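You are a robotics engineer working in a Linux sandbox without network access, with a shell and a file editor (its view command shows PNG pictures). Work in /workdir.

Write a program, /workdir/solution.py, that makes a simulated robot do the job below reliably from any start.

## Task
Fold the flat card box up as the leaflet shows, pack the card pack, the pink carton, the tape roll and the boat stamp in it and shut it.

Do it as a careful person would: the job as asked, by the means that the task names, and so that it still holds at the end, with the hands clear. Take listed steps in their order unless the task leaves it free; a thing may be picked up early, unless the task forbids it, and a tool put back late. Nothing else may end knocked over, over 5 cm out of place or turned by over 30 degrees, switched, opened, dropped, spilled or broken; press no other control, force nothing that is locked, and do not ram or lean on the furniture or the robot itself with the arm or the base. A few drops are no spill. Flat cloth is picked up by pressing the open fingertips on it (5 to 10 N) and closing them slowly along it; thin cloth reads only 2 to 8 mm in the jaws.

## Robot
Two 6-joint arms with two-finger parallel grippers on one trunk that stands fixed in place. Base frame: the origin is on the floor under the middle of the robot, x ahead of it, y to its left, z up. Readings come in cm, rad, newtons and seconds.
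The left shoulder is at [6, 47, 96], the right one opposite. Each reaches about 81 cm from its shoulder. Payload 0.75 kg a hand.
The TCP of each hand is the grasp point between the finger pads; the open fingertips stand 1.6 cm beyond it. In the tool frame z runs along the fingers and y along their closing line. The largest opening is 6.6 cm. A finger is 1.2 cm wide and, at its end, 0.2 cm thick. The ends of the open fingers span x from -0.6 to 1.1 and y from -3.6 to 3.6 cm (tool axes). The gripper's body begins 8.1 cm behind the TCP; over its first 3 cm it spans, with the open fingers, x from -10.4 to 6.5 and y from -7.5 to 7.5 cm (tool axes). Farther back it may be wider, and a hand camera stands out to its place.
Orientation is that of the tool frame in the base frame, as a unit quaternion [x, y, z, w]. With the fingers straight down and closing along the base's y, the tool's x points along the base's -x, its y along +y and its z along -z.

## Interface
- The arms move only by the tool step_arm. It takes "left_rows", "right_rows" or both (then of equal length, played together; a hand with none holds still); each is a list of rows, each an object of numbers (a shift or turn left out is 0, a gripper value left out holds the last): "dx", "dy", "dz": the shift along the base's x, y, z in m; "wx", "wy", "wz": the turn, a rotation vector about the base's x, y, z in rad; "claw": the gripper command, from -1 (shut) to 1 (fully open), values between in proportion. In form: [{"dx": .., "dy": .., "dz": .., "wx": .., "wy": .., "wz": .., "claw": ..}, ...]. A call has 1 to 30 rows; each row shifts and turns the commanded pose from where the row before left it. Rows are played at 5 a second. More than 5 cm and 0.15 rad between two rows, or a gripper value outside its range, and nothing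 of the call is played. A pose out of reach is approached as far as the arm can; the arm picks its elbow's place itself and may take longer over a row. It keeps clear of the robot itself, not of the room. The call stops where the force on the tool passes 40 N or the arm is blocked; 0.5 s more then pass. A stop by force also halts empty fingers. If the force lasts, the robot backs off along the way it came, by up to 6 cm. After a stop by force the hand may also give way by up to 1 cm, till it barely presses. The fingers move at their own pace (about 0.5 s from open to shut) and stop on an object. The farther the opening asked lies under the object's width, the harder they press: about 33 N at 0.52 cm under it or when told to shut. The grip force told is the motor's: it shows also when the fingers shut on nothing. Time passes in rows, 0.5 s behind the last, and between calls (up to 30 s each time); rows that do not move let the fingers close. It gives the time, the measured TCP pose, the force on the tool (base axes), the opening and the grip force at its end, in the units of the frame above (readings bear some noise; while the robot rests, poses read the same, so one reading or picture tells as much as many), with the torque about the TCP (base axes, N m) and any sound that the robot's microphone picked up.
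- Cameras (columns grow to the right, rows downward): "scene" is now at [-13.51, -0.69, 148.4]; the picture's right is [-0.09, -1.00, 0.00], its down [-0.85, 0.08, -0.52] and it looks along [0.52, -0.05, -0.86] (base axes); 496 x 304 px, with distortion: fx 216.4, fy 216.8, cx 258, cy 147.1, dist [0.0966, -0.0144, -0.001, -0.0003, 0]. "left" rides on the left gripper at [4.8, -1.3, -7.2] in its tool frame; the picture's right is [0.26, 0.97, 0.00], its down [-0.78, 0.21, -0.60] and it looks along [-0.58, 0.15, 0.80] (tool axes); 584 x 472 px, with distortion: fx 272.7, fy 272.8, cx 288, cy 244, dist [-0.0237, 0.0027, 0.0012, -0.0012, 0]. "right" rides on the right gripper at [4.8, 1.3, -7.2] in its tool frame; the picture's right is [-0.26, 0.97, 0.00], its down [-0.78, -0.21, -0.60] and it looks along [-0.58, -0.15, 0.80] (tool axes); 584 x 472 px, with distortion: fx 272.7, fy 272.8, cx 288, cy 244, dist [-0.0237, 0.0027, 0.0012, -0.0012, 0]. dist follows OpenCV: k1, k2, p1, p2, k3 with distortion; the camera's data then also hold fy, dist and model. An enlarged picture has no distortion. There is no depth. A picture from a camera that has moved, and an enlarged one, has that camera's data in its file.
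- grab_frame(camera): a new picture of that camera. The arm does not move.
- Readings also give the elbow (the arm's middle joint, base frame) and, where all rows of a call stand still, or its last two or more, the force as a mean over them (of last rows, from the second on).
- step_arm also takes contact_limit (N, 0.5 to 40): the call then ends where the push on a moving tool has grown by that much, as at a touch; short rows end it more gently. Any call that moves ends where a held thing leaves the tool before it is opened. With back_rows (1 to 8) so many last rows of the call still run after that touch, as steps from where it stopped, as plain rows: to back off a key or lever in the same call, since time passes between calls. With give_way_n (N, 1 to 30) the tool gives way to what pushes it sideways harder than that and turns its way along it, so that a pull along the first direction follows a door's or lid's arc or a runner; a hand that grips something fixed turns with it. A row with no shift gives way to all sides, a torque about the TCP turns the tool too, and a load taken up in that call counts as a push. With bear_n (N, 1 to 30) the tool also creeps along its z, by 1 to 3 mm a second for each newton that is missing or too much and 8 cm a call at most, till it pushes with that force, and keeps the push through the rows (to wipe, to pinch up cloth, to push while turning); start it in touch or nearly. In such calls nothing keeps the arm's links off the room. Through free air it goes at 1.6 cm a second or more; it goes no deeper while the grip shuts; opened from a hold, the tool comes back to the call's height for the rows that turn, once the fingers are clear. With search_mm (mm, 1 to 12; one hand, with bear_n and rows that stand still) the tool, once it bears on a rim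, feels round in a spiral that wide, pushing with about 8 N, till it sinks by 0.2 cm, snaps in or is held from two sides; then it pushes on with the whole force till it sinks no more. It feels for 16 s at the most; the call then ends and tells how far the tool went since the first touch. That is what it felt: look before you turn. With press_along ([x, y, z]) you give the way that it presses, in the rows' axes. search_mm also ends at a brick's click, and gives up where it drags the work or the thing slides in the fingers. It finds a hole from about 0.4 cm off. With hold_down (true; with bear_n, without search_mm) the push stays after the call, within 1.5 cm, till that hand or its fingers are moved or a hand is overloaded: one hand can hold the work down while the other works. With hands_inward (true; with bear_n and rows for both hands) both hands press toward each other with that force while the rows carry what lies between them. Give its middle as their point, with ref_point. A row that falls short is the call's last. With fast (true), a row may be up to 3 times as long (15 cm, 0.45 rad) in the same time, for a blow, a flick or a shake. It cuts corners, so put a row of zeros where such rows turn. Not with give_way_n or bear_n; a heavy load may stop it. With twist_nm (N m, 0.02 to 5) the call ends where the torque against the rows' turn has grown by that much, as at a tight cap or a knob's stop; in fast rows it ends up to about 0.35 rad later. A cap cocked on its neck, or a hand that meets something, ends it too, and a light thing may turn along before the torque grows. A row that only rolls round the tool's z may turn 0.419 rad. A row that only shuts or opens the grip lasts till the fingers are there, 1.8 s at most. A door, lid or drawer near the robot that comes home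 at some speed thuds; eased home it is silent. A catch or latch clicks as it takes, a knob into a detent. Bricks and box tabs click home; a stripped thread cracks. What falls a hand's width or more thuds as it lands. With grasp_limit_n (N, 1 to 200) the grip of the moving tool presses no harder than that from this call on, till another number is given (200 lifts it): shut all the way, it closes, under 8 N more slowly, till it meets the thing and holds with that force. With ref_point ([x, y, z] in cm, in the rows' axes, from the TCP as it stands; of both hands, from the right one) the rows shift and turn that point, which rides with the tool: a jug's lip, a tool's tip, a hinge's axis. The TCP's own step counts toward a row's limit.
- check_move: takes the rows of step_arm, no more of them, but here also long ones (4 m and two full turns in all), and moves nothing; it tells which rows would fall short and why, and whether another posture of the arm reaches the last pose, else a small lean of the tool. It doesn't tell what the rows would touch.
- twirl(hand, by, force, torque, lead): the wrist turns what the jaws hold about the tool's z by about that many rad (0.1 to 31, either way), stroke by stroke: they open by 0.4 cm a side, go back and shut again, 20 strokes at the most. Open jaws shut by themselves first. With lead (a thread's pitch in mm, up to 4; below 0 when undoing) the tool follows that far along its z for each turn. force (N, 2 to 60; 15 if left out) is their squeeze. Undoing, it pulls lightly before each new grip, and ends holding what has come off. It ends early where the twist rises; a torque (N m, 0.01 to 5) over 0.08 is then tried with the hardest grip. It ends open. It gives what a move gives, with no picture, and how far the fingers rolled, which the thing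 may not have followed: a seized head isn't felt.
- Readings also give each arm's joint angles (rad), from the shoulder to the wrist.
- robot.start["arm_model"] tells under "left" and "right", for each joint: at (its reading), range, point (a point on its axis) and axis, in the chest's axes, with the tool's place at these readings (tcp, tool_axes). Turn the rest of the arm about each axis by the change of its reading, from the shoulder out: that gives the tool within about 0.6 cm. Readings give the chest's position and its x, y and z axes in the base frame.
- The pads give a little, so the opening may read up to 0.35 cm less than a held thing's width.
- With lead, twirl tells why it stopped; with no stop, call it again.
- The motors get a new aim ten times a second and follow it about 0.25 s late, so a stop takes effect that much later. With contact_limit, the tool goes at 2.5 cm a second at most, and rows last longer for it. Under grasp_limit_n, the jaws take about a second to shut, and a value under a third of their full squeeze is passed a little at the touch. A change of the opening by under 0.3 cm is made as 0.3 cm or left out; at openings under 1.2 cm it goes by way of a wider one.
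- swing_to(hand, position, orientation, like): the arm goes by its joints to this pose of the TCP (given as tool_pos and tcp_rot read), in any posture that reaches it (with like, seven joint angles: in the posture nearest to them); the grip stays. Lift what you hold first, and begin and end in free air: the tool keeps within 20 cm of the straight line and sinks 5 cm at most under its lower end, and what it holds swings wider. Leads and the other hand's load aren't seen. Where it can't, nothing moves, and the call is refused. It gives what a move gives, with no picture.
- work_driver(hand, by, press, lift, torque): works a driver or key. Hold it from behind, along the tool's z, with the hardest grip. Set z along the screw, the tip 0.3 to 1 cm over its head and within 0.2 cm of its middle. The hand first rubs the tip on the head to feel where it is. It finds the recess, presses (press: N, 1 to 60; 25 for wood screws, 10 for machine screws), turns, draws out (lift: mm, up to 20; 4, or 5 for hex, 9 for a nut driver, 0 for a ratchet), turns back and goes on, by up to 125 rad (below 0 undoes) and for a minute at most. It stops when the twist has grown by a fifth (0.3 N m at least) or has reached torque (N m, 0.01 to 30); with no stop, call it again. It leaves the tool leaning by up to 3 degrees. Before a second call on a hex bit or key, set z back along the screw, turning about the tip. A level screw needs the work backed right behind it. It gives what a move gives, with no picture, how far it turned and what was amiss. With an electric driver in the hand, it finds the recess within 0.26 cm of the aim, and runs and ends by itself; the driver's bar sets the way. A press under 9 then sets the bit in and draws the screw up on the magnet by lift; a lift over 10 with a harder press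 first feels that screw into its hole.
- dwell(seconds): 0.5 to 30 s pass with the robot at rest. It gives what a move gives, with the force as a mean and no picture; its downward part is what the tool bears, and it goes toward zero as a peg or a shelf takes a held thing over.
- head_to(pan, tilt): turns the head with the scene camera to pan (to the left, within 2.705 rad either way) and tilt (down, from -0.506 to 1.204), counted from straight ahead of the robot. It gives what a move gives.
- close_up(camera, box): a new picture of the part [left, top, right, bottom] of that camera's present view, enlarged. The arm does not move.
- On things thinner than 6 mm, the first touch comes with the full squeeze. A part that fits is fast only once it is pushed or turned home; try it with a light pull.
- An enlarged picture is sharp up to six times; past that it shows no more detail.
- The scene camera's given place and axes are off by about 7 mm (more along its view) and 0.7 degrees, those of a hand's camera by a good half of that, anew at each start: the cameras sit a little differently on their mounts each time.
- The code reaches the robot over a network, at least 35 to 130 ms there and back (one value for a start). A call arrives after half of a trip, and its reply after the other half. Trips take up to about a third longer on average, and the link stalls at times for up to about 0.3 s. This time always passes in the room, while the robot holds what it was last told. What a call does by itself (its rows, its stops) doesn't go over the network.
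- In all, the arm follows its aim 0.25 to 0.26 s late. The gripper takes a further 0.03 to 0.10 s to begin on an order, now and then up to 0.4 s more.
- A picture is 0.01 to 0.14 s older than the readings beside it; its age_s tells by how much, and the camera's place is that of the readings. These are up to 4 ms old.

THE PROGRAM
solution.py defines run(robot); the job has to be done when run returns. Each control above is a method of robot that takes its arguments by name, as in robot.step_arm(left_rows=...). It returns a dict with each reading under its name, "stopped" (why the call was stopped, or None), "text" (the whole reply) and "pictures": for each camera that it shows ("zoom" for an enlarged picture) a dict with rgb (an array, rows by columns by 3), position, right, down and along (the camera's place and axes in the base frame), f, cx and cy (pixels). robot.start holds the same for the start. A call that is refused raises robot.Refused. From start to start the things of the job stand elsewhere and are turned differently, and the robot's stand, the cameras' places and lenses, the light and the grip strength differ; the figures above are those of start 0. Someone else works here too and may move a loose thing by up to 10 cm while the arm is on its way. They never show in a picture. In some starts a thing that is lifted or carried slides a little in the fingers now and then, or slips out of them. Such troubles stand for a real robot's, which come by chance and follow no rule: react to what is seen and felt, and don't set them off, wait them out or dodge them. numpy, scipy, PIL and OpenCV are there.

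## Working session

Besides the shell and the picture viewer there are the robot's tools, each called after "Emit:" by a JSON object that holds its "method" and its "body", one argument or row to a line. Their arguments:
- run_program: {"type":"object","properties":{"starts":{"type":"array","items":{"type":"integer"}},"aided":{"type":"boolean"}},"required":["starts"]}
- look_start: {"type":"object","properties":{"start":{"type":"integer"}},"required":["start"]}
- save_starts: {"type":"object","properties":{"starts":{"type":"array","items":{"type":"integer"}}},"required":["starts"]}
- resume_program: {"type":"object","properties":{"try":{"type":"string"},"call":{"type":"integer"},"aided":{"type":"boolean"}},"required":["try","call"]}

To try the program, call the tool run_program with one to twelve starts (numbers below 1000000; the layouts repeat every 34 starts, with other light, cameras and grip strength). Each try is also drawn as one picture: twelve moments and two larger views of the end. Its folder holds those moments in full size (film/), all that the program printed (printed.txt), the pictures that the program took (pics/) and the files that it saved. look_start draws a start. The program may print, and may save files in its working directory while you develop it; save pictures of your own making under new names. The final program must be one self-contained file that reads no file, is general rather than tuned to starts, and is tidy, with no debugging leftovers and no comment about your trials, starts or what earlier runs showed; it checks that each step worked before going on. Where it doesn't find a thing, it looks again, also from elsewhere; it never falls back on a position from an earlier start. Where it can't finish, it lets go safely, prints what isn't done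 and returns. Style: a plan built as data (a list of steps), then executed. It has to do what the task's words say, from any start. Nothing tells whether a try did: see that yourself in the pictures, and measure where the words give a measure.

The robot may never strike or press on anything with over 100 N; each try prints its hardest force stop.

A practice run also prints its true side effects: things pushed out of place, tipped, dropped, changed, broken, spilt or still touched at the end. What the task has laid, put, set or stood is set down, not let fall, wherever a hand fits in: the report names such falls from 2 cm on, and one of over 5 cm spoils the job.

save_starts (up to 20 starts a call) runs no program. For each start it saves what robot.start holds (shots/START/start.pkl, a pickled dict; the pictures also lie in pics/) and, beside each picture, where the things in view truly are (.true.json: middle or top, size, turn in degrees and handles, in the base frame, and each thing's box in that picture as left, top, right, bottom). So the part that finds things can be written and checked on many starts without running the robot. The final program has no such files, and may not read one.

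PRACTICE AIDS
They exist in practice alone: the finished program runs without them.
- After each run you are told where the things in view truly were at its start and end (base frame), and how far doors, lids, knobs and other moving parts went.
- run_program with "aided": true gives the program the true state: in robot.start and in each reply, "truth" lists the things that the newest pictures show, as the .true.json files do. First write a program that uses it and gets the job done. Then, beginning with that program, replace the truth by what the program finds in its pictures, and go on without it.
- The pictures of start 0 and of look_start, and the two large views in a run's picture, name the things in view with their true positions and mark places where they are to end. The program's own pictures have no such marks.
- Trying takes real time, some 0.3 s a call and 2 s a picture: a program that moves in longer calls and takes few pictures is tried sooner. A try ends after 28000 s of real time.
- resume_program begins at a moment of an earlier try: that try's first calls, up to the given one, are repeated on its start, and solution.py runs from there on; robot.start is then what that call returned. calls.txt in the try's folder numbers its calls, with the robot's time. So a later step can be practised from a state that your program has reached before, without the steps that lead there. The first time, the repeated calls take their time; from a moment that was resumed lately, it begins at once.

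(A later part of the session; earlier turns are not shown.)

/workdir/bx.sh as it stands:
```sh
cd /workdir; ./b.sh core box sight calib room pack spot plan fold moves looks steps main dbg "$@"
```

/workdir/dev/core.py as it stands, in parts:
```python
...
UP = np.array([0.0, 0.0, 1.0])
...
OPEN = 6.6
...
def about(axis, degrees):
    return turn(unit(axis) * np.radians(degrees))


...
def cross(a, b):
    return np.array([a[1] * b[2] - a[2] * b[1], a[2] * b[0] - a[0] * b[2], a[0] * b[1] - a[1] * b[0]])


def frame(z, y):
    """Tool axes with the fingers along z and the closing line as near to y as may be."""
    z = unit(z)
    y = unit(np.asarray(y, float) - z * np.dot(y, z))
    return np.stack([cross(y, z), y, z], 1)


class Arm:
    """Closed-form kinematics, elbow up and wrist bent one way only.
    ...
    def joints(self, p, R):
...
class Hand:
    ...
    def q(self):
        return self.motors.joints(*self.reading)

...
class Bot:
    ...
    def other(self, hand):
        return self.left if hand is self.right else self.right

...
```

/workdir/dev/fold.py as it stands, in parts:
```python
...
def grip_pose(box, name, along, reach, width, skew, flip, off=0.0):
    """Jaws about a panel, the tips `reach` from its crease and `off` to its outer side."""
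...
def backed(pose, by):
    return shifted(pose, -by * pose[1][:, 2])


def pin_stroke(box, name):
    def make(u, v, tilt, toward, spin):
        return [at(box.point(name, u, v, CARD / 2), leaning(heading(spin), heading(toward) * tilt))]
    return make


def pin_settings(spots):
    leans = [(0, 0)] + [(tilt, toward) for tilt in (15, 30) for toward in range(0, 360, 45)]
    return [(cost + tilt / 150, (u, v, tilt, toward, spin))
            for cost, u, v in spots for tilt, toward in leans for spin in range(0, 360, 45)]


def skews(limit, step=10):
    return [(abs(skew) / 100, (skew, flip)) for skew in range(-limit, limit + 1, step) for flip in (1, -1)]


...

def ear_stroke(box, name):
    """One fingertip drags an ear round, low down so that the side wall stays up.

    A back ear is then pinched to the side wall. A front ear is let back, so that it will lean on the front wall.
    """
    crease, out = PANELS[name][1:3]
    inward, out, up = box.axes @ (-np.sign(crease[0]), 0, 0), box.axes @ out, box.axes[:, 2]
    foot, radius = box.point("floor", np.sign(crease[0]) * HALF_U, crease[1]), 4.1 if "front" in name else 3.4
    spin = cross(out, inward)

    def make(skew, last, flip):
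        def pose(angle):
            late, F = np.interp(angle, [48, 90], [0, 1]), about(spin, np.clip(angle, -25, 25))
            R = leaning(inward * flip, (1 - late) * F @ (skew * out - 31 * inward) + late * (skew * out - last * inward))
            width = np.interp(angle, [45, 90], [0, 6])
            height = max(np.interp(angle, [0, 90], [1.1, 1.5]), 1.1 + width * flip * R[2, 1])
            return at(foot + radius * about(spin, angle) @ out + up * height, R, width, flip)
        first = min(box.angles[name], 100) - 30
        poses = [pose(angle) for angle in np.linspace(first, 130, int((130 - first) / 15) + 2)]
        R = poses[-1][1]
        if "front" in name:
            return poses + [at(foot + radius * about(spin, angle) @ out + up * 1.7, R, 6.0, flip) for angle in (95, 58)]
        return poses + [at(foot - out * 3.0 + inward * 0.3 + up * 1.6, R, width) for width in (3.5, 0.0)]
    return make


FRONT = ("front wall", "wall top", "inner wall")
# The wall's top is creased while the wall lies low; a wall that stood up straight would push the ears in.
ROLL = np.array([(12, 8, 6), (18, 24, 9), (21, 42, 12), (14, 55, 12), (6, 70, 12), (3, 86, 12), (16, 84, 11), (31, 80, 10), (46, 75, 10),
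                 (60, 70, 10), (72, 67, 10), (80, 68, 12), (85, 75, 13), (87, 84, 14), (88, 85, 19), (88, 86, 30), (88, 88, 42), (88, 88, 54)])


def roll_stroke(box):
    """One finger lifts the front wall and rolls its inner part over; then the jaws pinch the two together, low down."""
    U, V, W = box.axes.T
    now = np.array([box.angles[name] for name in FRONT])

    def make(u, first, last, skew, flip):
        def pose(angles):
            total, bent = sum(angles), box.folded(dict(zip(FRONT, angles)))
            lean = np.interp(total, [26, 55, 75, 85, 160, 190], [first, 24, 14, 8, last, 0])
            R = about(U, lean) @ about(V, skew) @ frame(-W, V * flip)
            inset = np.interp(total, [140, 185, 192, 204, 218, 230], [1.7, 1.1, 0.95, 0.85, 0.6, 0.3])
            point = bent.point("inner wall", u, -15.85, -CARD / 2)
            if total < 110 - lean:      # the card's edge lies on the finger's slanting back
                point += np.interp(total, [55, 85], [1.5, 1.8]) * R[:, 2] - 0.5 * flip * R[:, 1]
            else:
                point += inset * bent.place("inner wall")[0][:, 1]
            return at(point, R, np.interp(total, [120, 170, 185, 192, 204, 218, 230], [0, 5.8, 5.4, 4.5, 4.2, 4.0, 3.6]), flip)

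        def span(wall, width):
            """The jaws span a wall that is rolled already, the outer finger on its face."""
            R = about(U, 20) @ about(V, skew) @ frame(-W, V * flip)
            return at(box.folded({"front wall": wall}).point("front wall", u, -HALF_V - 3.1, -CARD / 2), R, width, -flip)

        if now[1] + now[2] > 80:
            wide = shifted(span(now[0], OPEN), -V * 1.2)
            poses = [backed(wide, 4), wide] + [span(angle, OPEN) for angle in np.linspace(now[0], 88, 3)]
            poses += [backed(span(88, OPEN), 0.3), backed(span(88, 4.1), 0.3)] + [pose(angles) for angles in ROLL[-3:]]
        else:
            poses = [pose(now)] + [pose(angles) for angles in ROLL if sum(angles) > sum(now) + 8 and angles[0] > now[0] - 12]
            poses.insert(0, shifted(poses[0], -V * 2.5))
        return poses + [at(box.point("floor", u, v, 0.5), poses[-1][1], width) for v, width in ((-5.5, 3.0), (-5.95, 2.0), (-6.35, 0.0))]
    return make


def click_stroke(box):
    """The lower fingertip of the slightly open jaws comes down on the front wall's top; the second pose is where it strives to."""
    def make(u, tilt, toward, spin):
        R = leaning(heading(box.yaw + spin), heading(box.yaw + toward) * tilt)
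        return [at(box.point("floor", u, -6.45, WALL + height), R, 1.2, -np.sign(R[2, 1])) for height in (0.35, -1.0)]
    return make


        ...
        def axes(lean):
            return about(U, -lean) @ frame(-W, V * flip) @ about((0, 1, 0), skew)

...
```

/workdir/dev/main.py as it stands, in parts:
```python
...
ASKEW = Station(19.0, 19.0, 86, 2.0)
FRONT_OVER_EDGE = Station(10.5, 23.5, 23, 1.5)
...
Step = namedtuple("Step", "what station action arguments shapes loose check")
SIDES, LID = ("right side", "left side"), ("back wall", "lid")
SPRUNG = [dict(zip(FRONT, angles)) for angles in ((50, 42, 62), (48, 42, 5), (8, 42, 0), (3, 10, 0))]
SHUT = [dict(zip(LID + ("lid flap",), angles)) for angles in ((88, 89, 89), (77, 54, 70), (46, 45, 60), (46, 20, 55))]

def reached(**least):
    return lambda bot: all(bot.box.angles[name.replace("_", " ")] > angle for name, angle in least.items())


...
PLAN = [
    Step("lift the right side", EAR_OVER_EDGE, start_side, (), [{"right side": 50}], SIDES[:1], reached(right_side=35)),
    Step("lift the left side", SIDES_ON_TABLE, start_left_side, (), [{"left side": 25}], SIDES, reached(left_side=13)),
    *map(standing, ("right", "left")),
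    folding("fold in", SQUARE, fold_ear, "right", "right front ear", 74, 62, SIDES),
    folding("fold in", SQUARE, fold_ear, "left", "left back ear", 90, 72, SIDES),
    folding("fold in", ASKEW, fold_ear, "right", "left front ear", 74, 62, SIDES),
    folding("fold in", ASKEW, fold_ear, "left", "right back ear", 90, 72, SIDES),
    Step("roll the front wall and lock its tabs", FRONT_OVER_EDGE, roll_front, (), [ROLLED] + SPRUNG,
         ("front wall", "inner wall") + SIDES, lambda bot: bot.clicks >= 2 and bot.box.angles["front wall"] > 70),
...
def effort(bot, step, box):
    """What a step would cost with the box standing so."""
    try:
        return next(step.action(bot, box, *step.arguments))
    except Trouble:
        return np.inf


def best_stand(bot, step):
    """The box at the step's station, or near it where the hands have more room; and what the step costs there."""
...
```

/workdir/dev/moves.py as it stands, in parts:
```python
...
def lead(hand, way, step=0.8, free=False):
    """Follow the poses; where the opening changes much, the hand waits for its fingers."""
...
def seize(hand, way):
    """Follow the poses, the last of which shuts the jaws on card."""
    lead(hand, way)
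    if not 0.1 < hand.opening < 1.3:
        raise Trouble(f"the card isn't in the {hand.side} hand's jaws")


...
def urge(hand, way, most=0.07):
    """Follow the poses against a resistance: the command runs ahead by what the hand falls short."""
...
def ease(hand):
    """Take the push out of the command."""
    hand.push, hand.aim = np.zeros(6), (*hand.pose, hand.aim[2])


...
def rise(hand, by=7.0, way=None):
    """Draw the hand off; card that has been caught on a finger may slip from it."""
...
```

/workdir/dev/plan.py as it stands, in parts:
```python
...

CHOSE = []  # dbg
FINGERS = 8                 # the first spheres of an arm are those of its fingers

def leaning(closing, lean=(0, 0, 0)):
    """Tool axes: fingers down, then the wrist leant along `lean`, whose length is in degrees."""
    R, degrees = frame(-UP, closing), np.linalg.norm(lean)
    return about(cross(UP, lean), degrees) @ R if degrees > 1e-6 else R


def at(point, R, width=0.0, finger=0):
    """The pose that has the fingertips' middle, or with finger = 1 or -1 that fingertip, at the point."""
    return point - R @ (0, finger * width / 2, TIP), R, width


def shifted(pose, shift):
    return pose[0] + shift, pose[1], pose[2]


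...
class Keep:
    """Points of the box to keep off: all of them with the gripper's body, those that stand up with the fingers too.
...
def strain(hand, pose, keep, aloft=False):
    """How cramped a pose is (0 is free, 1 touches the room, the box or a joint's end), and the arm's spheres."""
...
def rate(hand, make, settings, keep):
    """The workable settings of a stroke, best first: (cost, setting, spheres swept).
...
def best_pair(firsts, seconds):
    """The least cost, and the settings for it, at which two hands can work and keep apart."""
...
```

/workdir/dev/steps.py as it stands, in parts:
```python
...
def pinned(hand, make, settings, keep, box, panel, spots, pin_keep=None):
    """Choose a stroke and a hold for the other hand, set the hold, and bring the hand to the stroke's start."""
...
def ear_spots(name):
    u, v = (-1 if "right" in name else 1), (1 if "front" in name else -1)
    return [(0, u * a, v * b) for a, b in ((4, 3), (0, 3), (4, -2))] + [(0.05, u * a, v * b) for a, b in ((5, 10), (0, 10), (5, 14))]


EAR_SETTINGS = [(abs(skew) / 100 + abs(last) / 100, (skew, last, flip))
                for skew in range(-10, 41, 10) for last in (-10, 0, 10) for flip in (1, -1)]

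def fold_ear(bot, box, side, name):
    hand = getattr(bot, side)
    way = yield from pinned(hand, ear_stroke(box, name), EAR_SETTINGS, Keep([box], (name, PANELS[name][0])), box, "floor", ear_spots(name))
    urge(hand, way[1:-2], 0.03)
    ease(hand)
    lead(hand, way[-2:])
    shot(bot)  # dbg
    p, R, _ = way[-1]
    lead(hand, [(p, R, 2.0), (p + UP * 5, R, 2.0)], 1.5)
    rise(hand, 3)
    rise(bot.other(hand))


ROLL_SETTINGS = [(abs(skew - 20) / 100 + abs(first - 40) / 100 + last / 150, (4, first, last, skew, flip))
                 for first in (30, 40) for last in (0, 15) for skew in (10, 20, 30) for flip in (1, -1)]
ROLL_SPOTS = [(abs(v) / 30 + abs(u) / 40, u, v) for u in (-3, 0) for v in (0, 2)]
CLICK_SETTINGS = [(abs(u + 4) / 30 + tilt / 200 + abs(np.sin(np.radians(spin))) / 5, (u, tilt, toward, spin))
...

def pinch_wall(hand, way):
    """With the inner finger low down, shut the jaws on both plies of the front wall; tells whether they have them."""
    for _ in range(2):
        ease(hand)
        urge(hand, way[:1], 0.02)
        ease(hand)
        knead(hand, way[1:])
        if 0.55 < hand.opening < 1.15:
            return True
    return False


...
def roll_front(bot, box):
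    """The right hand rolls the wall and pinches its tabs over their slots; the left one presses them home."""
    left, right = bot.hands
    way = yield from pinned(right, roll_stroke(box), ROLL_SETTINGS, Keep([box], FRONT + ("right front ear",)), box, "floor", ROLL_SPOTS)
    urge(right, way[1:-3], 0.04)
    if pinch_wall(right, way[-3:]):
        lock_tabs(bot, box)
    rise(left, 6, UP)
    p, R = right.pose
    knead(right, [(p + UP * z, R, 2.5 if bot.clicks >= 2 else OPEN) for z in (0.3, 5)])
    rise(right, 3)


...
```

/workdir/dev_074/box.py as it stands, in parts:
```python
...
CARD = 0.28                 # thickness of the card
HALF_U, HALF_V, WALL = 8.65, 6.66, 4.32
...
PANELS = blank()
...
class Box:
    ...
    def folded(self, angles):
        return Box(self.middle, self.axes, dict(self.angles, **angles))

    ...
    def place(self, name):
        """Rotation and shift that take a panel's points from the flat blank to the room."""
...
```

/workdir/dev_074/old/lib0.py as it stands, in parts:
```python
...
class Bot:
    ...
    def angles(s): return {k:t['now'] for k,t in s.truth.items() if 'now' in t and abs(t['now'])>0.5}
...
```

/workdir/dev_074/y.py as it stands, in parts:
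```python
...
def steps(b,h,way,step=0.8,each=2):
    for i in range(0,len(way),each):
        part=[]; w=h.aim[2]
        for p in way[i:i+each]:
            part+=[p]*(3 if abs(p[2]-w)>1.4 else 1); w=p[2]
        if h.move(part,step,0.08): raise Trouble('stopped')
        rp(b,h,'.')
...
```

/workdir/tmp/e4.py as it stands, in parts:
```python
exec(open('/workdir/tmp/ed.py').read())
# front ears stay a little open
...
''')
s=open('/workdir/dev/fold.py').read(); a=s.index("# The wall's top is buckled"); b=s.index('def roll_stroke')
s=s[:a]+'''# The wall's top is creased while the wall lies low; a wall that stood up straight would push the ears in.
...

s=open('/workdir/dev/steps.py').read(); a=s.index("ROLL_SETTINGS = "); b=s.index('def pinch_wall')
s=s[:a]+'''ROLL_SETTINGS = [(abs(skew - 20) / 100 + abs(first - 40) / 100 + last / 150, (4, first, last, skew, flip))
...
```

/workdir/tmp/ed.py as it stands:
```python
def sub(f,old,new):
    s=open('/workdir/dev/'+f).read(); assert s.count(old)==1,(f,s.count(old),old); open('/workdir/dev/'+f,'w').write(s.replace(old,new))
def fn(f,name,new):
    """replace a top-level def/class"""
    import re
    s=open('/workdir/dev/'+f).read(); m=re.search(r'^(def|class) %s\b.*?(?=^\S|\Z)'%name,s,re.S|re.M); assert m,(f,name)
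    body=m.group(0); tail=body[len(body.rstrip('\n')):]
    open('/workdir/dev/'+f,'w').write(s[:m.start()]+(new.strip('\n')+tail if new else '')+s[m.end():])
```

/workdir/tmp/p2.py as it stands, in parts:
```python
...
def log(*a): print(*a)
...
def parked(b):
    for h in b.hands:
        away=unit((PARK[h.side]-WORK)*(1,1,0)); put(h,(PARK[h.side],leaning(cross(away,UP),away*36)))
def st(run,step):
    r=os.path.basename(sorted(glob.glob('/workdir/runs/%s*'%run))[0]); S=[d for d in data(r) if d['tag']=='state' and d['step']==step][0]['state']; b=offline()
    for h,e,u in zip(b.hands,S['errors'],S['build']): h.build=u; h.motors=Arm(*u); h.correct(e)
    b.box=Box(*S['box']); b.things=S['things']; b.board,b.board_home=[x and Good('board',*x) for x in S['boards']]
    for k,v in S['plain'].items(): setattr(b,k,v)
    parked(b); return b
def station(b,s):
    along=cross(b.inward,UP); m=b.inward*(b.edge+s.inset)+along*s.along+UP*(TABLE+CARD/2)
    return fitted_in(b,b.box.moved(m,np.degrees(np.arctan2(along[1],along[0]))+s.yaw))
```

```bash
cd /workdir && cat tmp/ed.py && cat > tmp/e5.py <<'E'
exec(open('/workdir/tmp/ed.py').read())
s=open('dev/fold.py').read()
a=s.index('FRONT = ("front wall"'); b=s.index('def click_stroke')
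s=s[:a]+'''FRONT = ("front wall", "wall top", "inner wall")
# The wall's top is creased first, while the wall lies flat: a wall that stood up straight would push the ears in.
HEM = [(12, 8, 6), (15, 26, 10), (14, 45, 12), (6, 68, 12), (2, 86, 12), (0, 100, 12), (0, 70, 6), (0, 45, 3)]
HOIST = [(3, 66, 5), (22, 68, 5), (42, 61, 4), (60, 53, 3), (45, 53, 3), (33, 53, 3)]
ROLL = [(40, 60, 5), (52, 68, 7), (63, 74, 8), (73, 77, 9), (81, 79, 10), (86, 82, 12), (87, 85, 14), (88, 85, 19), (88, 86, 30), (88, 88, 42), (88, 88, 54)]


def front_at(box, angles):
    return box.folded(dict(zip(FRONT, angles)))


def front_axes(box, lean, skew, flip):
    """Tool axes with the jaws across the front wall and the fingers pointing down and into the box."""
    U, V, W = box.axes.T
    return about(U, lean) @ about(V, skew) @ frame(-W, V * flip)


def hem_stroke(box):
    """The shut fingers get under the overhanging inner wall and push it up and over."""
    now = [box.angles[name] for name in FRONT]

    def make(u, first, skew, flip):
        def pose(angles):
            total, bent = sum(angles), front_at(box, angles)
            lean = np.interp(total, [26, 55, 75, 85], [first, 24, 14, 8])
            R, edge = front_axes(box, lean, skew, flip), bent.point("inner wall", u, -15.85, -CARD / 2)
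            if total < 110 - lean:      # the card's edge lies on the finger's slanting back
                return at(edge + np.interp(total, [55, 85], [1.5, 1.8]) * R[:, 2] - 0.5 * flip * R[:, 1], R)
            return at(edge + 1.7 * bent.place("inner wall")[0][:, 1], R)
        poses, off = [pose(now)] + [pose(angles) for angles in HEM if sum(angles) > min(sum(now) + 8, 47)], -2.5 * box.axes[:, 1]
        return [shifted(poses[0], off)] + poses + [shifted(poses[-1], off / 2)]
    return make


def hoist_stroke(box):
    """Take the slanting inner wall in the jaws and lift the front wall by it."""
    def make(along, skew, flip):
        def pose(state, width):
            return grip_pose(state, "inner wall", along, 2.2, width, skew, flip)
        last = pose(front_at(box, HOIST[-1]), 3)
        return [backed(pose(box, 3), 4), pose(box, 3), pose(box, 0)] + [pose(front_at(box, angles), 0) for angles in HOIST] + [last, backed(last, 4)]
    return make


def roll_stroke(box):
    """One finger pushes the inner wall over and down into the box; then the jaws pinch it to the front wall, low down."""
    V, now = box.axes[:, 1], [box.angles[name] for name in FRONT]

    def make(u, last, skew, flip):
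        def pose(angles):
            total, bent = sum(angles), front_at(box, angles)
            inset = np.interp(total, [140, 185, 192, 204, 218, 230], [1.7, 1.1, 0.95, 0.85, 0.6, 0.3])
            point = bent.point("inner wall", u, -15.85 + inset, -CARD / 2)
            R = front_axes(box, np.interp(total, [120, 160, 190], [27, last, 0]), skew, flip)
            return at(point, R, np.interp(total, [120, 170, 185, 192, 204, 218, 230], [0, 5.8, 5.4, 4.5, 4.2, 4.0, 3.6]), flip)

        def span(wall, width):
            """The jaws span a wall that is rolled already, the outer finger on its face."""
            point = box.folded({"front wall": wall}).point("front wall", u, -HALF_V - 3.1, -CARD / 2)
            return at(point, front_axes(box, 20, skew, flip), width, -flip)

        if now[1] + now[2] > 80:
            wide = shifted(span(now[0], OPEN), -V * 1.2)
            poses = [backed(wide, 4), wide] + [span(angle, OPEN) for angle in np.linspace(now[0], 88, 3)]
            poses += [backed(span(88, OPEN), 0.3), backed(span(88, 4.1), 0.3)] + [pose(angles) for angles in ROLL[-3:]]
        else:
            poses = [shifted(pose(now), -V * 2.5), pose(now)] + [pose(angles) for angles in ROLL if sum(angles) > sum(now) + 8]
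        return poses + [at(box.point("floor", u, v, 0.5), poses[-1][1], width) for v, width in ((-5.5, 3.0), (-5.95, 2.0), (-6.35, 0.0))]
    return make


'''+s[b:]
a=s.index('def ear_stroke'); b=s.index('FRONT = ("front wall"')
s=s[:a]+'''def ear_stroke(box, name):
    """One fingertip drags an ear round, low down so that the side wall stays up; then the jaws pinch the two together.

    A front ear is pinched only part of the way and let back, so that it will lean on the front wall.
    """
    crease, out = PANELS[name][1:3]
    inward, out, up = box.axes @ (-np.sign(crease[0]), 0, 0), box.axes @ out, box.axes[:, 2]
    foot, radius = box.point("floor", np.sign(crease[0]) * HALF_U, crease[1]), 4.1 if "front" in name else 3.4
    spin, partly = cross(out, inward), "front" in name and VARIANT[0]

    def make(skew, last, flip):
        def pose(angle):
            late, F = np.interp(angle, [48, 90], [0, 1]), about(spin, np.clip(angle, -25, 25))
            R = leaning(inward * flip, (1 - late) * F @ (skew * out - 31 * inward) + late * (skew * out - last * inward))
            width = np.interp(angle, [45, 90], [0, 6])
            height = max(np.interp(angle, [0, 90], [1.1, 1.5]), 1.1 + width * flip * R[2, 1])
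            return at(foot + radius * about(spin, angle) @ out + up * height, R, width, flip)
        first, end = min(box.angles[name], 100) - 30, 112 if partly else 130
        poses = [pose(angle) for angle in np.linspace(first, end, int((end - first) / 15) + 2)]
        R = poses[-1][1]
        if partly:
            back = [at(foot + radius * about(spin, angle) @ out + up * height, R, 6.0, flip) for angle, height in ((105, 1.6), (58, 1.2))]
            return poses + [at(foot - out * 2.0 + inward * 1.35 + up * 2.0, R, 3.0)] + back + [shifted(back[-1], up * 5)]
        return poses + [at(foot - out * 3.0 + inward * 0.3 + up * height, R, width) for height, width in ((1.6, 3.5), (1.6, 0.0), (1.6, 2.0), (6.6, 2.0))]
    return make


'''+s[b:]
open('dev/fold.py','w').write(s)
fn('dev/steps.py','fold_ear','''def fold_ear(bot, box, side, name):
    hand = getattr(bot, side)
    way = yield from pinned(hand, ear_stroke(box, name), EAR_SETTINGS, Keep([box], (name, PANELS[name][0])), box, "floor", ear_spots(name))
    urge(hand, way[1:-4], 0.03)
    ease(hand)
    lead(hand, way[-4:-2])
    lead(hand, way[-2:], 1.5)
    rise(hand, 3)
    rise(bot.other(hand))
''')
sub('dev/steps.py','''ROLL_SETTINGS = [(abs(skew - 20) / 100 + abs(first - 40) / 100 + last / 150, (4, first, last, skew, flip))
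                 for first in (30, 40) for last in (0, 15) for skew in (10, 20, 30) for flip in (1, -1)]
''','''HEM_SETTINGS = [(abs(skew - 20) / 100 + abs(first - 40) / 100, (4, first, skew, flip)) for first in (30, 40) for skew in (10, 20, 30) for flip in (1, -1)]
HOIST_SETTINGS = [(cost + abs(along) / 50, (along, *setting)) for along in (-4, 0, 4) for cost, setting in skews(30)]
ROLL_SETTINGS = [(abs(skew - 20) / 100 + last / 150, (4, last, skew, flip)) for last in (0, 15) for skew in (10, 20, 30) for flip in (1, -1)]
''')
sub('dev/steps.py','''def pinch_wall(hand, way):''','''def at_front(bot, box, make, settings):
    """The left hand pins the floor for a stroke of the right one at the front wall."""
    return pinned(bot.right, make, settings, Keep([box], FRONT + ("right front ear",)), box, "floor", ROLL_SPOTS)


def hem_front(bot, box):
    way = yield from at_front(bot, box, hem_stroke(box), HEM_SETTINGS)
    urge(bot.right, way[1:-3], 0.04)
    ease(bot.right)
    lead(bot.right, way[-3:])
    rise(bot.right, 8, UP)
    rise(bot.left)


def hoist_front(bot, box):
    way = yield from at_front(bot, box, hoist_stroke(box), HOIST_SETTINGS)
    seize(bot.right, way[1:3])
    urge(bot.right, way[3:-4], 0.03)
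    ease(bot.right)
    lead(bot.right, way[-4:])
    rise(bot.right, 3)
    rise(bot.left)


def pinch_wall(hand, way):''')
sub('dev/steps.py','''pinned(right, roll_stroke(box), ROLL_SETTINGS, Keep([box], FRONT + ("right front ear",)), box, "floor", ROLL_SPOTS)''','''at_front(bot, box, roll_stroke(box), ROLL_SETTINGS)''')
sub('dev/main.py','''SPRUNG = [dict(zip(FRONT, angles)) for angles in ((50, 42, 62), (48, 42, 5), (8, 42, 0), (3, 10, 0))]
''','''SPRUNG = [dict(zip(FRONT, angles)) for angles in ((50, 42, 62), (48, 48, 5))]
HEMMED = [dict(zip(FRONT, angles)) for angles in ((1, 52, 3), (20, 20, 1))]
''')
sub('dev/main.py','''    Step("roll the front wall and lock its tabs"''','''    Step("crease the front wall's top", FRONT_OVER_EDGE, hem_front, (), HEMMED, FRONT, lambda bot: sum(bot.box.angles[name] for name in FRONT) > 40),
    Step("lift the front wall", FRONT_OVER_EDGE, hoist_front, (), [{"front wall": 29}], FRONT, reached(front_wall=18)),
    Step("roll the front wall and lock its tabs"''')
sub('dev/main.py','"right front ear", 74, 62','"right front ear", 80, 58')
sub('dev/main.py','"left front ear", 74, 62','"left front ear", 80, 58')
sub('dev/plan.py','CHOSE = []  # dbg','CHOSE = []  # dbg\nVARIANT = [1]  # dbg')
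E
python3 tmp/e5.py && cat > dev/v.py <<'E'

LAST=10
_run2=run
def run(robot):
    T=[t for t in robot.start['truth'] if t['name']=='flat card box'][0]; VARIANT[0]=T['yaw']<-47; log('VARIANT',VARIANT)
    _run2(robot)
E
./bx.sh v && cat > tmp/t6.py <<'E'
exec(open('/workdir/tmp/p2.py').read())
for r in sys.argv[1:]:
    b=st(r,8); b.box=b.box.folded({'right front ear':70,'left front ear':70}); print(r)
    for i,ang in ((8,(0,0,0)),(8,(10,15,0)),(9,(0,53,3)),(9,(15,25,2)),(10,(30,53,3)),(10,(50,50,4)),(10,(50,42,62))):
        step=PLAN[i]; b.box=front_at(b.box,ang); parked(b)
        box,c=best_stand(b,step); effort(b,step,box); n=station(b,step.station)
        print('  ',i,ang,box.middle[:2],'%d'%box.yaw,'nom' if np.allclose(n.middle,box.middle) and abs(n.yaw-box.yaw)<1 else 'MOVED','%.2f'%c,*CHOSE)
    for v in (0,1):
      VARIANT[0]=v
      for i in (4,6):
        b=st(r,i); step=PLAN[i]; parked(b); box,c=best_stand(b,step); effort(b,step,box); n=station(b,step.station)
        print('  ',v,i,box.middle[:2],'%d'%box.yaw,'nom' if np.allclose(n.middle,box.middle) and abs(n.yaw-box.yaw)<1 else 'MOVED','%.2f'%c,*CHOSE)
E
python3 tmp/t6.py 075_start9 075_start14
```

```text
def sub(f,old,new):
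    s=open('/workdir/dev/'+f).read(); assert s.count(old)==1,(f,s.count(old),old); open('/workdir/dev/'+f,'w').write(s.replace(old,new))
def fn(f,name,new):
    """replace a top-level def/class"""
    import re
    s=open('/workdir/dev/'+f).read(); m=re.search(r'^(def|class) %s\b.*?(?=^\S|\Z)'%name,s,re.S|re.M); assert m,(f,name)
    body=m.group(0); tail=body[len(body.rstrip('\n')):]
    open('/workdir/dev/'+f,'w').write(s[:m.start()]+(new.strip('\n')+tail if new else '')+s[m.end():])
075_start9Traceback (most recent call last):
  File "/workdir/tmp/e5.py", line 106, in <module>
    fn('dev/steps.py','fold_ear','''def fold_ear(bot, box, side, name):
    ~~^^^^^^^^^^^^^^^^^^^^^^^^^^^^^^^^^^^^^^^^^^^^^^^^^^^^^^^^^^^^^^^^^
        hand = getattr(bot, side)
        ^^^^^^^^^^^^^^^^^^^^^^^^^
    ...<6 lines>...
        rise(bot.other(hand))
        ^^^^^^^^^^^^^^^^^^^^^
    ''')
    ^^^^
  File "<string>", line 6, in fn
FileNotFoundError: [Errno 2] No such file or directory: '/workdir/dev/dev/steps.py'
cat: dev/v.py: No such file or directory
Traceback (most recent call last):
  File "/workdir/tmp/t6.py", line 6, in <module>
    box,c=best_stand(b,step); effort(b,step,box); n=station(b,step.station)
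          ~~~~~~~~~~^^^^^^^^
  File "<string>", line 2214, in best_stand
  File "<string>", line 2199, in effort
  File "<string>", line 1894, in roll_front
  File "<string>", line 1780, in pinned
  File "<string>", line 1047, in rate
TypeError: roll_stroke.<locals>.make() takes 4 positional arguments but 5 were given
```

```bash
cd /workdir && python3 - <<'E'
s=open('tmp/e5.py').read()
s="exec(open('/workdir/tmp/ed.py').read())\n"+s[s.index("fn('dev/steps.py','fold_ear'"):].replace("'dev/","'")
exec(s)
E
cat > dev/v.py <<'E'

LAST=10
_run2=run
def run(robot):
    T=[t for t in robot.start['truth'] if t['name']=='flat card box'][0]; VARIANT[0]=T['yaw']<-47; log('VARIANT',VARIANT)
    _run2(robot)
E
./bx.sh v; cat tmp/p2.py; python3 tmp/t6.py 075_start9 075_start14
```

```text
# offline bot from a saved state: st(run,step)
import os; os.environ['MODS']='core box sight calib room pack spot plan fold moves looks steps main'
exec(open('/workdir/tmp/l1.py').read())
def log(*a): print(*a)
class Rb: pass
def offline(i=1):
    s,T=start(i); rb=Rb(); rb.start=dict(s); b=Bot(rb,s['arm_model']); return b
def put(h,pose):
    p,R=h.motors.pose(h.arm.joints(*pose[:2])); L=h.bot.last; L[h.side+'_tool_pos']=p; L[h.side+'_tcp_rot']=Rotation.from_matrix(R).as_quat(); h.restart()
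def parked(b):
    for h in b.hands:
        away=unit((PARK[h.side]-WORK)*(1,1,0)); put(h,(PARK[h.side],leaning(cross(away,UP),away*36)))
def st(run,step):
    r=os.path.basename(sorted(glob.glob('/workdir/runs/%s*'%run))[0]); S=[d for d in data(r) if d['tag']=='state' and d['step']==step][0]['state']; b=offline()
    for h,e,u in zip(b.hands,S['errors'],S['build']): h.build=u; h.motors=Arm(*u); h.correct(e)
    b.box=Box(*S['box']); b.things=S['things']; b.board,b.board_home=[x and Good('board',*x) for x in S['boards']]
    for k,v in S['plain'].items(): setattr(b,k,v)
    parked(b); return b
def station(b,s):
    along=cross(b.inward,UP); m=b.inward*(b.edge+s.inset)+along*s.along+UP*(TABLE+CARD/2)
    return fitted_in(b,b.box.moved(m,np.degrees(np.arctan2(along[1],along[0]))+s.yaw))
075_start9
   8 (0, 0, 0) [34.37  1.13] -22 nom 0.09 [0.   0.07 0.11] ((4, 40, 20, 1), (-3, 0, 0, 0, 270))
   8 (10, 15, 0) [34.37  1.13] -22 nom 0.09 [0.   0.07 0.11] ((4, 40, 20, 1), (-3, 0, 0, 0, 270))
   9 (0, 53, 3) [33.78 -2.11] -34 MOVED 0.55 [0.38 0.17 0.  ] ((-4, 30, 1), (-3, 0, 15, 135, 90))
   9 (15, 25, 2) [33.78 -2.11] -34 MOVED 0.56 [0.39 0.17 0.  ] ((-4, 30, 1), (-3, 0, 15, 135, 90))
   10 (30, 53, 3) [34.37  1.13] -22 nom 0.27 [0.   0.27 0.  ] ((4, 0, 20, 1), (0, 2, 30, 90, 180))
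   10 (50, 50, 4) [34.37  1.13] -22 nom 0.73 [0.41 0.27 0.22] ((4, 0, 20, -1), (0, 2, 30, 90, 180))
   10 (50, 42, 62) [34.37  1.13] -22 nom 0.28 [0.   0.27 0.11] ((4, 0, 20, 1), (0, 2, 30, 90, 180))
   0 4 [36.13  7.43] -55 nom 0.07 [0.02 0.05 0.  ] ((0, 0, 1), (-5, 10, 0, 0, 135))
   0 6 [35.78 14.57] 52 MOVED 0.54 [0.5  0.   0.21] ((0, 10, 1), (4, 3, 0, 0, 135))
   1 4 [36.13  7.43] -55 nom 0.05 [0.   0.05 0.  ] ((0, 0, 1), (-5, 10, 0, 0, 135))
   1 6 [35.78 14.57] 52 MOVED 0.55 [0.5  0.   0.22] ((0, 10, 1), (4, 3, 0, 0, 135))
075_start14
   8 (0, 0, 0) [34.28  1.36] -21 nom 0.09 [0.   0.07 0.1 ] ((4, 40, 20, 1), (-3, 0, 0, 0, 270))
   8 (10, 15, 0) [34.28  1.36] -21 nom 0.09 [0.   0.07 0.1 ] ((4, 40, 20, 1), (-3, 0, 0, 0, 270))
   9 (0, 53, 3) [34.74 -2.87] -33 MOVED 0.57 [0.39 0.17 0.  ] ((-4, 30, 1), (-3, 0, 15, 135, 90))
   9 (15, 25, 2) [34.74 -2.87] -33 MOVED 0.57 [0.39 0.17 0.  ] ((-4, 30, 1), (-3, 0, 15, 135, 90))
   10 (30, 53, 3) [34.28  1.36] -21 nom 0.29 [0.   0.28 0.  ] ((4, 0, 20, 1), (0, 2, 30, 90, 180))
   10 (50, 50, 4) [34.28  1.36] -21 nom 0.74 [0.41 0.28 0.22] ((4, 0, 20, -1), (0, 2, 30, 90, 180))
   10 (50, 42, 62) [34.28  1.36] -21 nom 0.30 [0.   0.28 0.11] ((4, 0, 20, 1), (0, 2, 30, 90, 180))
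   0 4 [36.01  6.68] -54 nom 0.06 [0.01 0.05 0.  ] ((0, 0, 1), (-5, 10, 0, 0, 135))
   0 6 [37.03 11.58] 41 nom 0.62 [0.57 0.05 0.  ] ((0, 0, 1), (5, 10, 0, 0, 45))
   1 4 [36.01  6.68] -54 nom 0.05 [0.   0.05 0.  ] ((0, 0, 1), (-5, 10, 0, 0, 135))
   1 6 [35.58 14.81] 53 MOVED 0.38 [0.33 0.05 0.  ] ((0, 10, 1), (5, 10, 0, 0, 45))
```

```bash
cd /workdir && cat > tmp/t7.py <<'E'
exec(open('/workdir/tmp/p2.py').read())
WHY='joint deck table edge things body fingers'.split()
def diag(h,poses,keep):
    o=[]
    for p in poses:
        c,_=strain(h,p,keep); q=h.arm.joints(*p[:2]); j=np.argmin(np.minimum(q-Arm.LOW,Arm.HIGH-q))
        o.append('-' if c<0.15 else '%.1f%s'%(c,WHY[h.why]+(str(j)+':%.2f'%q[j] if h.why==0 else '')))
    return ' '.join(o)
if __name__=='__main__' and len(sys.argv)>1:
    b=st(sys.argv[1],8); b.box=b.box.folded({'right front ear':70,'left front ear':70}); box=station(b,FRONT_OVER_EDGE)
    X=front_at(box,(0,53,3)); K=Keep([X],FRONT+('right front ear',))
    for s in ((0,0,1),(0,20,1),(4,20,1),(-4,20,1),(0,-20,1),(0,0,-1)): print(s,diag(b.right,hoist_stroke(X)(*s),K))
    X=front_at(box,(50,50,4)); K=Keep([X],FRONT+('right front ear',))
    for s in ((4,0,20,1),(4,0,20,-1)): print(s,diag(b.right,roll_stroke(X)(*s),K))
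    b=st(sys.argv[1],6); X=station(b,ASKEW); K=Keep([X],('left front ear','left side'))
    for s in ((0,0,1),(10,0,1),(20,0,1),(0,10,1),(10,10,1)): print(s,diag(b.right,ear_stroke(X,'left front ear')(*s),K))
E
python3 tmp/t7.py 075_start14; grep -A3 "left front ear" runs/074_start{1,2,4,7}/log.txt | grep -i "cost" | cut -c1-150
```

```text
(0, 0, 1) 1.1joint4:0.18 1.0joint4:0.19 1.0joint4:0.19 - - - 0.4joint1:0.34 - - - -
(0, 20, 1) - - - - - - 0.7joint1:0.26 - - - -
(4, 20, 1) - - - - - - 0.5joint1:0.32 - - 0.2fingers -
(-4, 20, 1) - - - - - - 1.1joint1:0.13 - - - -
(0, -20, 1) 1.2deck 2.2deck 2.2deck 0.9deck - - 0.3joint1:0.39 - - - -
(0, 0, -1) 1.1joint4:0.18 1.3deck 1.3deck - - - 0.4joint1:0.34 - - - -
(4, 0, 20, 1) - - - - - - - - - - - - 0.7body 0.7body 0.7body
(4, 0, 20, -1) 0.3joint5:-2.80 - - - - - - - - - - - 0.6body 0.6body 0.5body
(0, 0, 1) - - - 0.4joint4:0.38 0.8joint4:0.26 0.7joint4:0.30 0.5joint4:0.35 0.2joint4:0.44 - - 0.4joint1:0.34 0.4joint1:0.33 0.5joint1:0.31 0.4joint1:0.34 0.2joint1:0.40 -
(10, 0, 1) 0.5joint4:0.35 0.5joint4:0.34 0.6joint4:0.31 1.1joint4:0.18 0.8joint4:0.26 - - - - - 0.3joint1:0.38 0.3joint1:0.38 0.3joint1:0.36 0.3joint1:0.38 - -
(20, 0, 1) 1.2joint4:0.14 1.2joint4:0.13 1.4joint4:0.08 1.1joint4:0.18 0.3joint4:0.41 - - - - - 0.2joint1:0.40 0.2joint1:0.40 0.3joint1:0.38 0.2joint1:0.40 - -
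(0, 10, 1) - - - 0.4joint4:0.38 0.8joint4:0.26 0.7joint4:0.30 0.5joint4:0.35 0.3joint4:0.41 - - - - - - - -
(10, 10, 1) 0.5joint4:0.35 0.5joint4:0.34 0.6joint4:0.31 1.1joint4:0.18 0.8joint4:0.26 - - - - - - - - - - -
runs/074_start1/log.txt-  bring [37.01 10.97] 42 cost 0.48
runs/074_start2/log.txt-  bring [39.94 12.97] 53 cost 0.44
runs/074_start4/log.txt-  bring [34.27  7.13] 54 cost 0.48
runs/074_start7/log.txt-  bring [35.92 14.71] 53 cost 0.45
```

```bash
cd /workdir && python3 - <<'E'
exec(open('/workdir/tmp/ed.py').read())
sub('steps.py','''HOIST_SETTINGS = [(cost + abs(along) / 50, (along, *setting)) for along in (-4, 0, 4) for cost, setting in skews(30)]''','''HOIST_SETTINGS = [(abs(skew - 20) / 100 + abs(along - 4) / 50, (along, skew, flip)) for along in (1, 4) for skew in (10, 20, 30) for flip in (1, -1)]''')
sub('steps.py','''Keep([box], FRONT + ("right front ear",)), box, "floor", ROLL_SPOTS)''','''Keep([front_at(box, (0, 0, 0))], ("right front ear",)), box, "floor", ROLL_SPOTS)''')
sub('fold.py','(42, 61, 4), (60, 53, 3), (45, 53, 3), (33, 53, 3)]','(42, 60, 4), (60, 50, 2), (45, 52, 3), (33, 53, 3)]')
E
./bx.sh v; python3 tmp/t6.py 075_start9 075_start14 075_start6 | grep -v "^   [01] [46]"
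```

```text
075_start9
   8 (0, 0, 0) [34.37  1.13] -22 nom 0.09 [0.   0.07 0.11] ((4, 40, 20, 1), (-3, 0, 0, 0, 270))
   8 (10, 15, 0) [34.37  1.13] -22 nom 0.09 [0.   0.07 0.11] ((4, 40, 20, 1), (-3, 0, 0, 0, 270))
   9 (0, 53, 3) [32.95 -0.28] -22 MOVED 0.77 [0.16 0.59 0.15] ((1, 30, 1), (-3, 2, 30, 90, 180))
   9 (15, 25, 2) [32.95 -0.28] -22 MOVED 0.77 [0.16 0.59 0.15] ((1, 30, 1), (-3, 2, 30, 90, 180))
   10 (30, 53, 3) [34.37  1.13] -22 nom 0.27 [0.   0.27 0.  ] ((4, 0, 20, 1), (0, 2, 30, 90, 180))
   10 (50, 50, 4) [34.37  1.13] -22 nom 0.27 [0.   0.27 0.  ] ((4, 0, 20, 1), (0, 2, 30, 90, 180))
   10 (50, 42, 62) [34.37  1.13] -22 nom 0.28 [0.   0.27 0.11] ((4, 0, 20, 1), (0, 2, 30, 90, 180))
075_start14
   8 (0, 0, 0) [34.28  1.36] -21 nom 0.09 [0.   0.07 0.1 ] ((4, 40, 20, 1), (-3, 0, 0, 0, 270))
   8 (10, 15, 0) [34.28  1.36] -21 nom 0.09 [0.   0.07 0.1 ] ((4, 40, 20, 1), (-3, 0, 0, 0, 270))
   9 (0, 53, 3) [32.88 -0.07] -21 MOVED 0.75 [0.18 0.55 0.15] ((1, 30, 1), (-3, 2, 30, 90, 180))
   9 (15, 25, 2) [32.88 -0.07] -21 MOVED 0.75 [0.18 0.55 0.15] ((1, 30, 1), (-3, 2, 30, 90, 180))
   10 (30, 53, 3) [34.28  1.36] -21 nom 0.29 [0.   0.28 0.  ] ((4, 0, 20, 1), (0, 2, 30, 90, 180))
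   10 (50, 50, 4) [34.28  1.36] -21 nom 0.29 [0.   0.28 0.  ] ((4, 0, 20, 1), (0, 2, 30, 90, 180))
   10 (50, 42, 62) [34.28  1.36] -21 nom 0.30 [0.   0.28 0.11] ((4, 0, 20, 1), (0, 2, 30, 90, 180))
075_start6
   8 (0, 0, 0) [34.63  1.72] -21 nom 0.09 [0.   0.07 0.1 ] ((4, 40, 20, 1), (-3, 0, 0, 0, 270))
   8 (10, 15, 0) [34.63  1.72] -21 nom 0.09 [0.   0.07 0.1 ] ((4, 40, 20, 1), (-3, 0, 0, 0, 270))
   9 (0, 53, 3) [33.23  0.29] -21 MOVED 0.77 [0.18 0.57 0.15] ((1, 30, 1), (-3, 2, 30, 90, 180))
   9 (15, 25, 2) [33.23  0.29] -21 MOVED 0.77 [0.18 0.57 0.15] ((1, 30, 1), (-3, 2, 30, 90, 180))
   10 (30, 53, 3) [34.63  1.72] -21 nom 0.27 [0.   0.27 0.  ] ((4, 0, 20, 1), (0, 2, 30, 90, 180))
   10 (50, 50, 4) [34.63  1.72] -21 nom 0.27 [0.   0.27 0.  ] ((4, 0, 20, 1), (0, 2, 30, 90, 180))
   10 (50, 42, 62) [34.63  1.72] -21 nom 0.28 [0.   0.27 0.11] ((4, 0, 20, 1), (0, 2, 30, 90, 180))
```

```bash
cd /workdir && cat > tmp/t8.py <<'E'
import sys; A=sys.argv[1:]; sys.argv=sys.argv[:1]
exec(open('/workdir/tmp/t7.py').read())
b=st(A[0],8); b.box=b.box.folded({'right front ear':70,'left front ear':70}); box=station(b,FRONT_OVER_EDGE)
X=front_at(box,(0,53,3)); K=Keep([front_at(X,(0,0,0))],('right front ear',))
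for top in ((60,50,2),(54,50,2)):
  HOIST[3]=top; HOIST[2]=(40,56,4)
  for al in (0,3,6):
    for sk in (15,25,35,45):
        R=rate(b.right,hoist_stroke(X),[(0,(al,sk,1))],K); o=''
        for spots in ([(0,u,v) for u in (-3,0) for v in (-2,)],[(0,u,v) for u in (-3,0) for v in (0,)],[(0,u,v) for u in (-3,0) for v in (2,)]):
            try: c=best_pair(R,rate(b.left,pin_stroke(X,'floor'),pin_settings(spots),Keep([X]))); o+=' | %s %s'%(CHOSE[0],c[2])
            except Trouble: o+=' | -'
        print(top,al,sk,o)
E
python3 tmp/t8.py 075_start14
```

```text
(60, 50, 2) 0 15  | - | [0.08 0.43 0.75] (-3, 0, 30, 90, 90) | [0.08 0.4  0.62] (-3, 2, 30, 90, 180)
(60, 50, 2) 0 25  | [0.19 0.81 0.84] (-3, -2, 30, 135, 135) | [0.19 0.43 0.54] (-3, 0, 30, 90, 90) | [0.19 0.4  0.15] (-3, 2, 30, 90, 180)
(60, 50, 2) 0 35  | [0.36 0.18 0.59] (-3, -2, 15, 135, 180) | [0.36 0.31 0.31] (-3, 0, 30, 90, 180) | [0.36 0.1  0.5 ] (-3, 2, 15, 135, 135)
(60, 50, 2) 0 45  | [0.62 0.18 0.22] (-3, -2, 15, 135, 180) | [0.62 0.13 0.1 ] (-3, 0, 15, 135, 180) | [0.62 0.1  0.05] (-3, 2, 15, 135, 180)
(60, 50, 2) 3 15  | - | - | -
(60, 50, 2) 3 25  | - | - | [0.08 0.4  0.97] (-3, 2, 30, 90, 180)
(60, 50, 2) 3 35  | - | [0.17 0.43 0.7 ] (-3, 0, 30, 90, 90) | [0.17 0.4  0.37] (-3, 2, 30, 90, 180)
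(60, 50, 2) 3 45  | [0.32 0.32 0.99] (-3, -2, 30, 90, 180) | [0.32 0.31 0.55] (-3, 0, 30, 90, 180) | [0.32 0.4  0.02] (-3, 2, 30, 90, 180)
(60, 50, 2) 6 15  | - | - | -
(60, 50, 2) 6 25  | - | - | -
(60, 50, 2) 6 35  | - | - | -
(60, 50, 2) 6 45  | - | [0.37 0.31 0.99] (-3, 0, 30, 90, 180) | [0.37 0.4  0.83] (-3, 2, 30, 90, 180)
(54, 50, 2) 0 15  | [0.   0.32 0.97] (-3, -2, 30, 90, 180) | [0.   0.31 0.64] (-3, 0, 30, 90, 180) | [0.   0.23 0.55] (-3, 2, 30, 45, 225)
(54, 50, 2) 0 25  | [0.   0.32 0.71] (-3, -2, 30, 90, 180) | [0.   0.31 0.19] (-3, 0, 30, 90, 180) | [0.  0.4 0. ] (-3, 2, 30, 90, 180)
(54, 50, 2) 0 35  | [0.04 0.32 0.33] (-3, -2, 30, 90, 180) | [0.04 0.31 0.  ] (-3, 0, 30, 90, 180) | [0.04 0.12 0.22] (-3, 2, 15, 135, 90)
(54, 50, 2) 0 45  | [0.17 0.18 0.16] (-3, -2, 15, 135, 180) | [0.17 0.13 0.04] (-3, 0, 15, 135, 180) | [0.17 0.1  0.  ] (-3, 2, 15, 135, 135)
(54, 50, 2) 3 15  | - | - | [0.02 0.22 0.71] (0, 2, 30, 90, 225)
(54, 50, 2) 3 25  | [0.   0.81 0.94] (-3, -2, 30, 135, 135) | [0.   1.06 0.78] (-3, 0, 30, 135, 180) | [0.   0.22 0.67] (0, 2, 30, 90, 135)
(54, 50, 2) 3 35  | [0.   0.32 0.88] (-3, -2, 30, 90, 180) | [0.   0.31 0.47] (-3, 0, 30, 90, 180) | [0.   0.4  0.24] (-3, 2, 30, 90, 180)
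(54, 50, 2) 3 45  | [0.06 0.32 0.6 ] (-3, -2, 30, 90, 180) | [0.06 0.31 0.08] (-3, 0, 30, 90, 180) | [0.06 0.12 0.49] (-3, 2, 15, 135, 90)
(54, 50, 2) 6 15  | - | - | -
(54, 50, 2) 6 25  | - | - | [0.22 0.2  0.62] (0, 2, 30, 45, 90)
(54, 50, 2) 6 35  | - | - | [0.29 0.22 0.71] (0, 2, 30, 90, 135)
(54, 50, 2) 6 45  | - | [0.37 0.31 0.9 ] (-3, 0, 30, 90, 180) | [0.37 0.22 0.64] (0, 2, 30, 90, 135)
```

```bash
cd /workdir && python3 - <<'E'
exec(open('/workdir/tmp/ed.py').read())
sub('steps.py','''HOIST_SETTINGS = [(abs(skew - 20) / 100 + abs(along - 4) / 50, (along, skew, flip)) for along in (1, 4) for skew in (10, 20, 30) for flip in (1, -1)]''','''HOIST_SETTINGS = [(abs(skew - 30) / 200, (along, skew, flip)) for along in (0, -2) for skew in (25, 35, 45) for flip in (1, -1)]''')
sub('fold.py','(22, 68, 5), (42, 60, 4), (60, 50, 2), (45, 52, 3), (33, 53, 3)]','(20, 66, 5), (40, 57, 4), (54, 50, 2), (42, 52, 3), (30, 53, 3)]')
sub('main.py','[{"front wall": 29}], FRONT, reached(front_wall=18)','[{"front wall": 25}], FRONT, reached(front_wall=14)')
sub('fold.py','ROLL = [(40, 60, 5), (52, 68, 7)','ROLL = [(38, 62, 5), (50, 70, 7)')
E
./bx.sh v; python3 tmp/t6.py 075_start9 075_start14 075_start6 | grep  "^   9"
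```

```text
   9 (0, 53, 3) [34.37  1.13] -22 nom 0.25 [0.07 0.17 0.06] ((-2, 35, 1), (-3, 0, 15, 90, 270))
   9 (15, 25, 2) [34.37  1.13] -22 nom 0.25 [0.07 0.17 0.06] ((-2, 35, 1), (-3, 0, 15, 90, 270))
   9 (0, 53, 3) [34.28  1.36] -21 nom 0.32 [0.04 0.24 0.2 ] ((-2, 25, 1), (-3, 2, 15, 135, 315))
   9 (15, 25, 2) [34.28  1.36] -21 nom 0.32 [0.04 0.24 0.2 ] ((-2, 25, 1), (-3, 2, 15, 135, 315))
   9 (0, 53, 3) [34.63  1.72] -21 nom 0.31 [0.13 0.17 0.06] ((-2, 35, 1), (-3, 0, 15, 90, 270))
   9 (15, 25, 2) [34.63  1.72] -21 nom 0.31 [0.13 0.17 0.06] ((-2, 35, 1), (-3, 0, 15, 90, 270))
```

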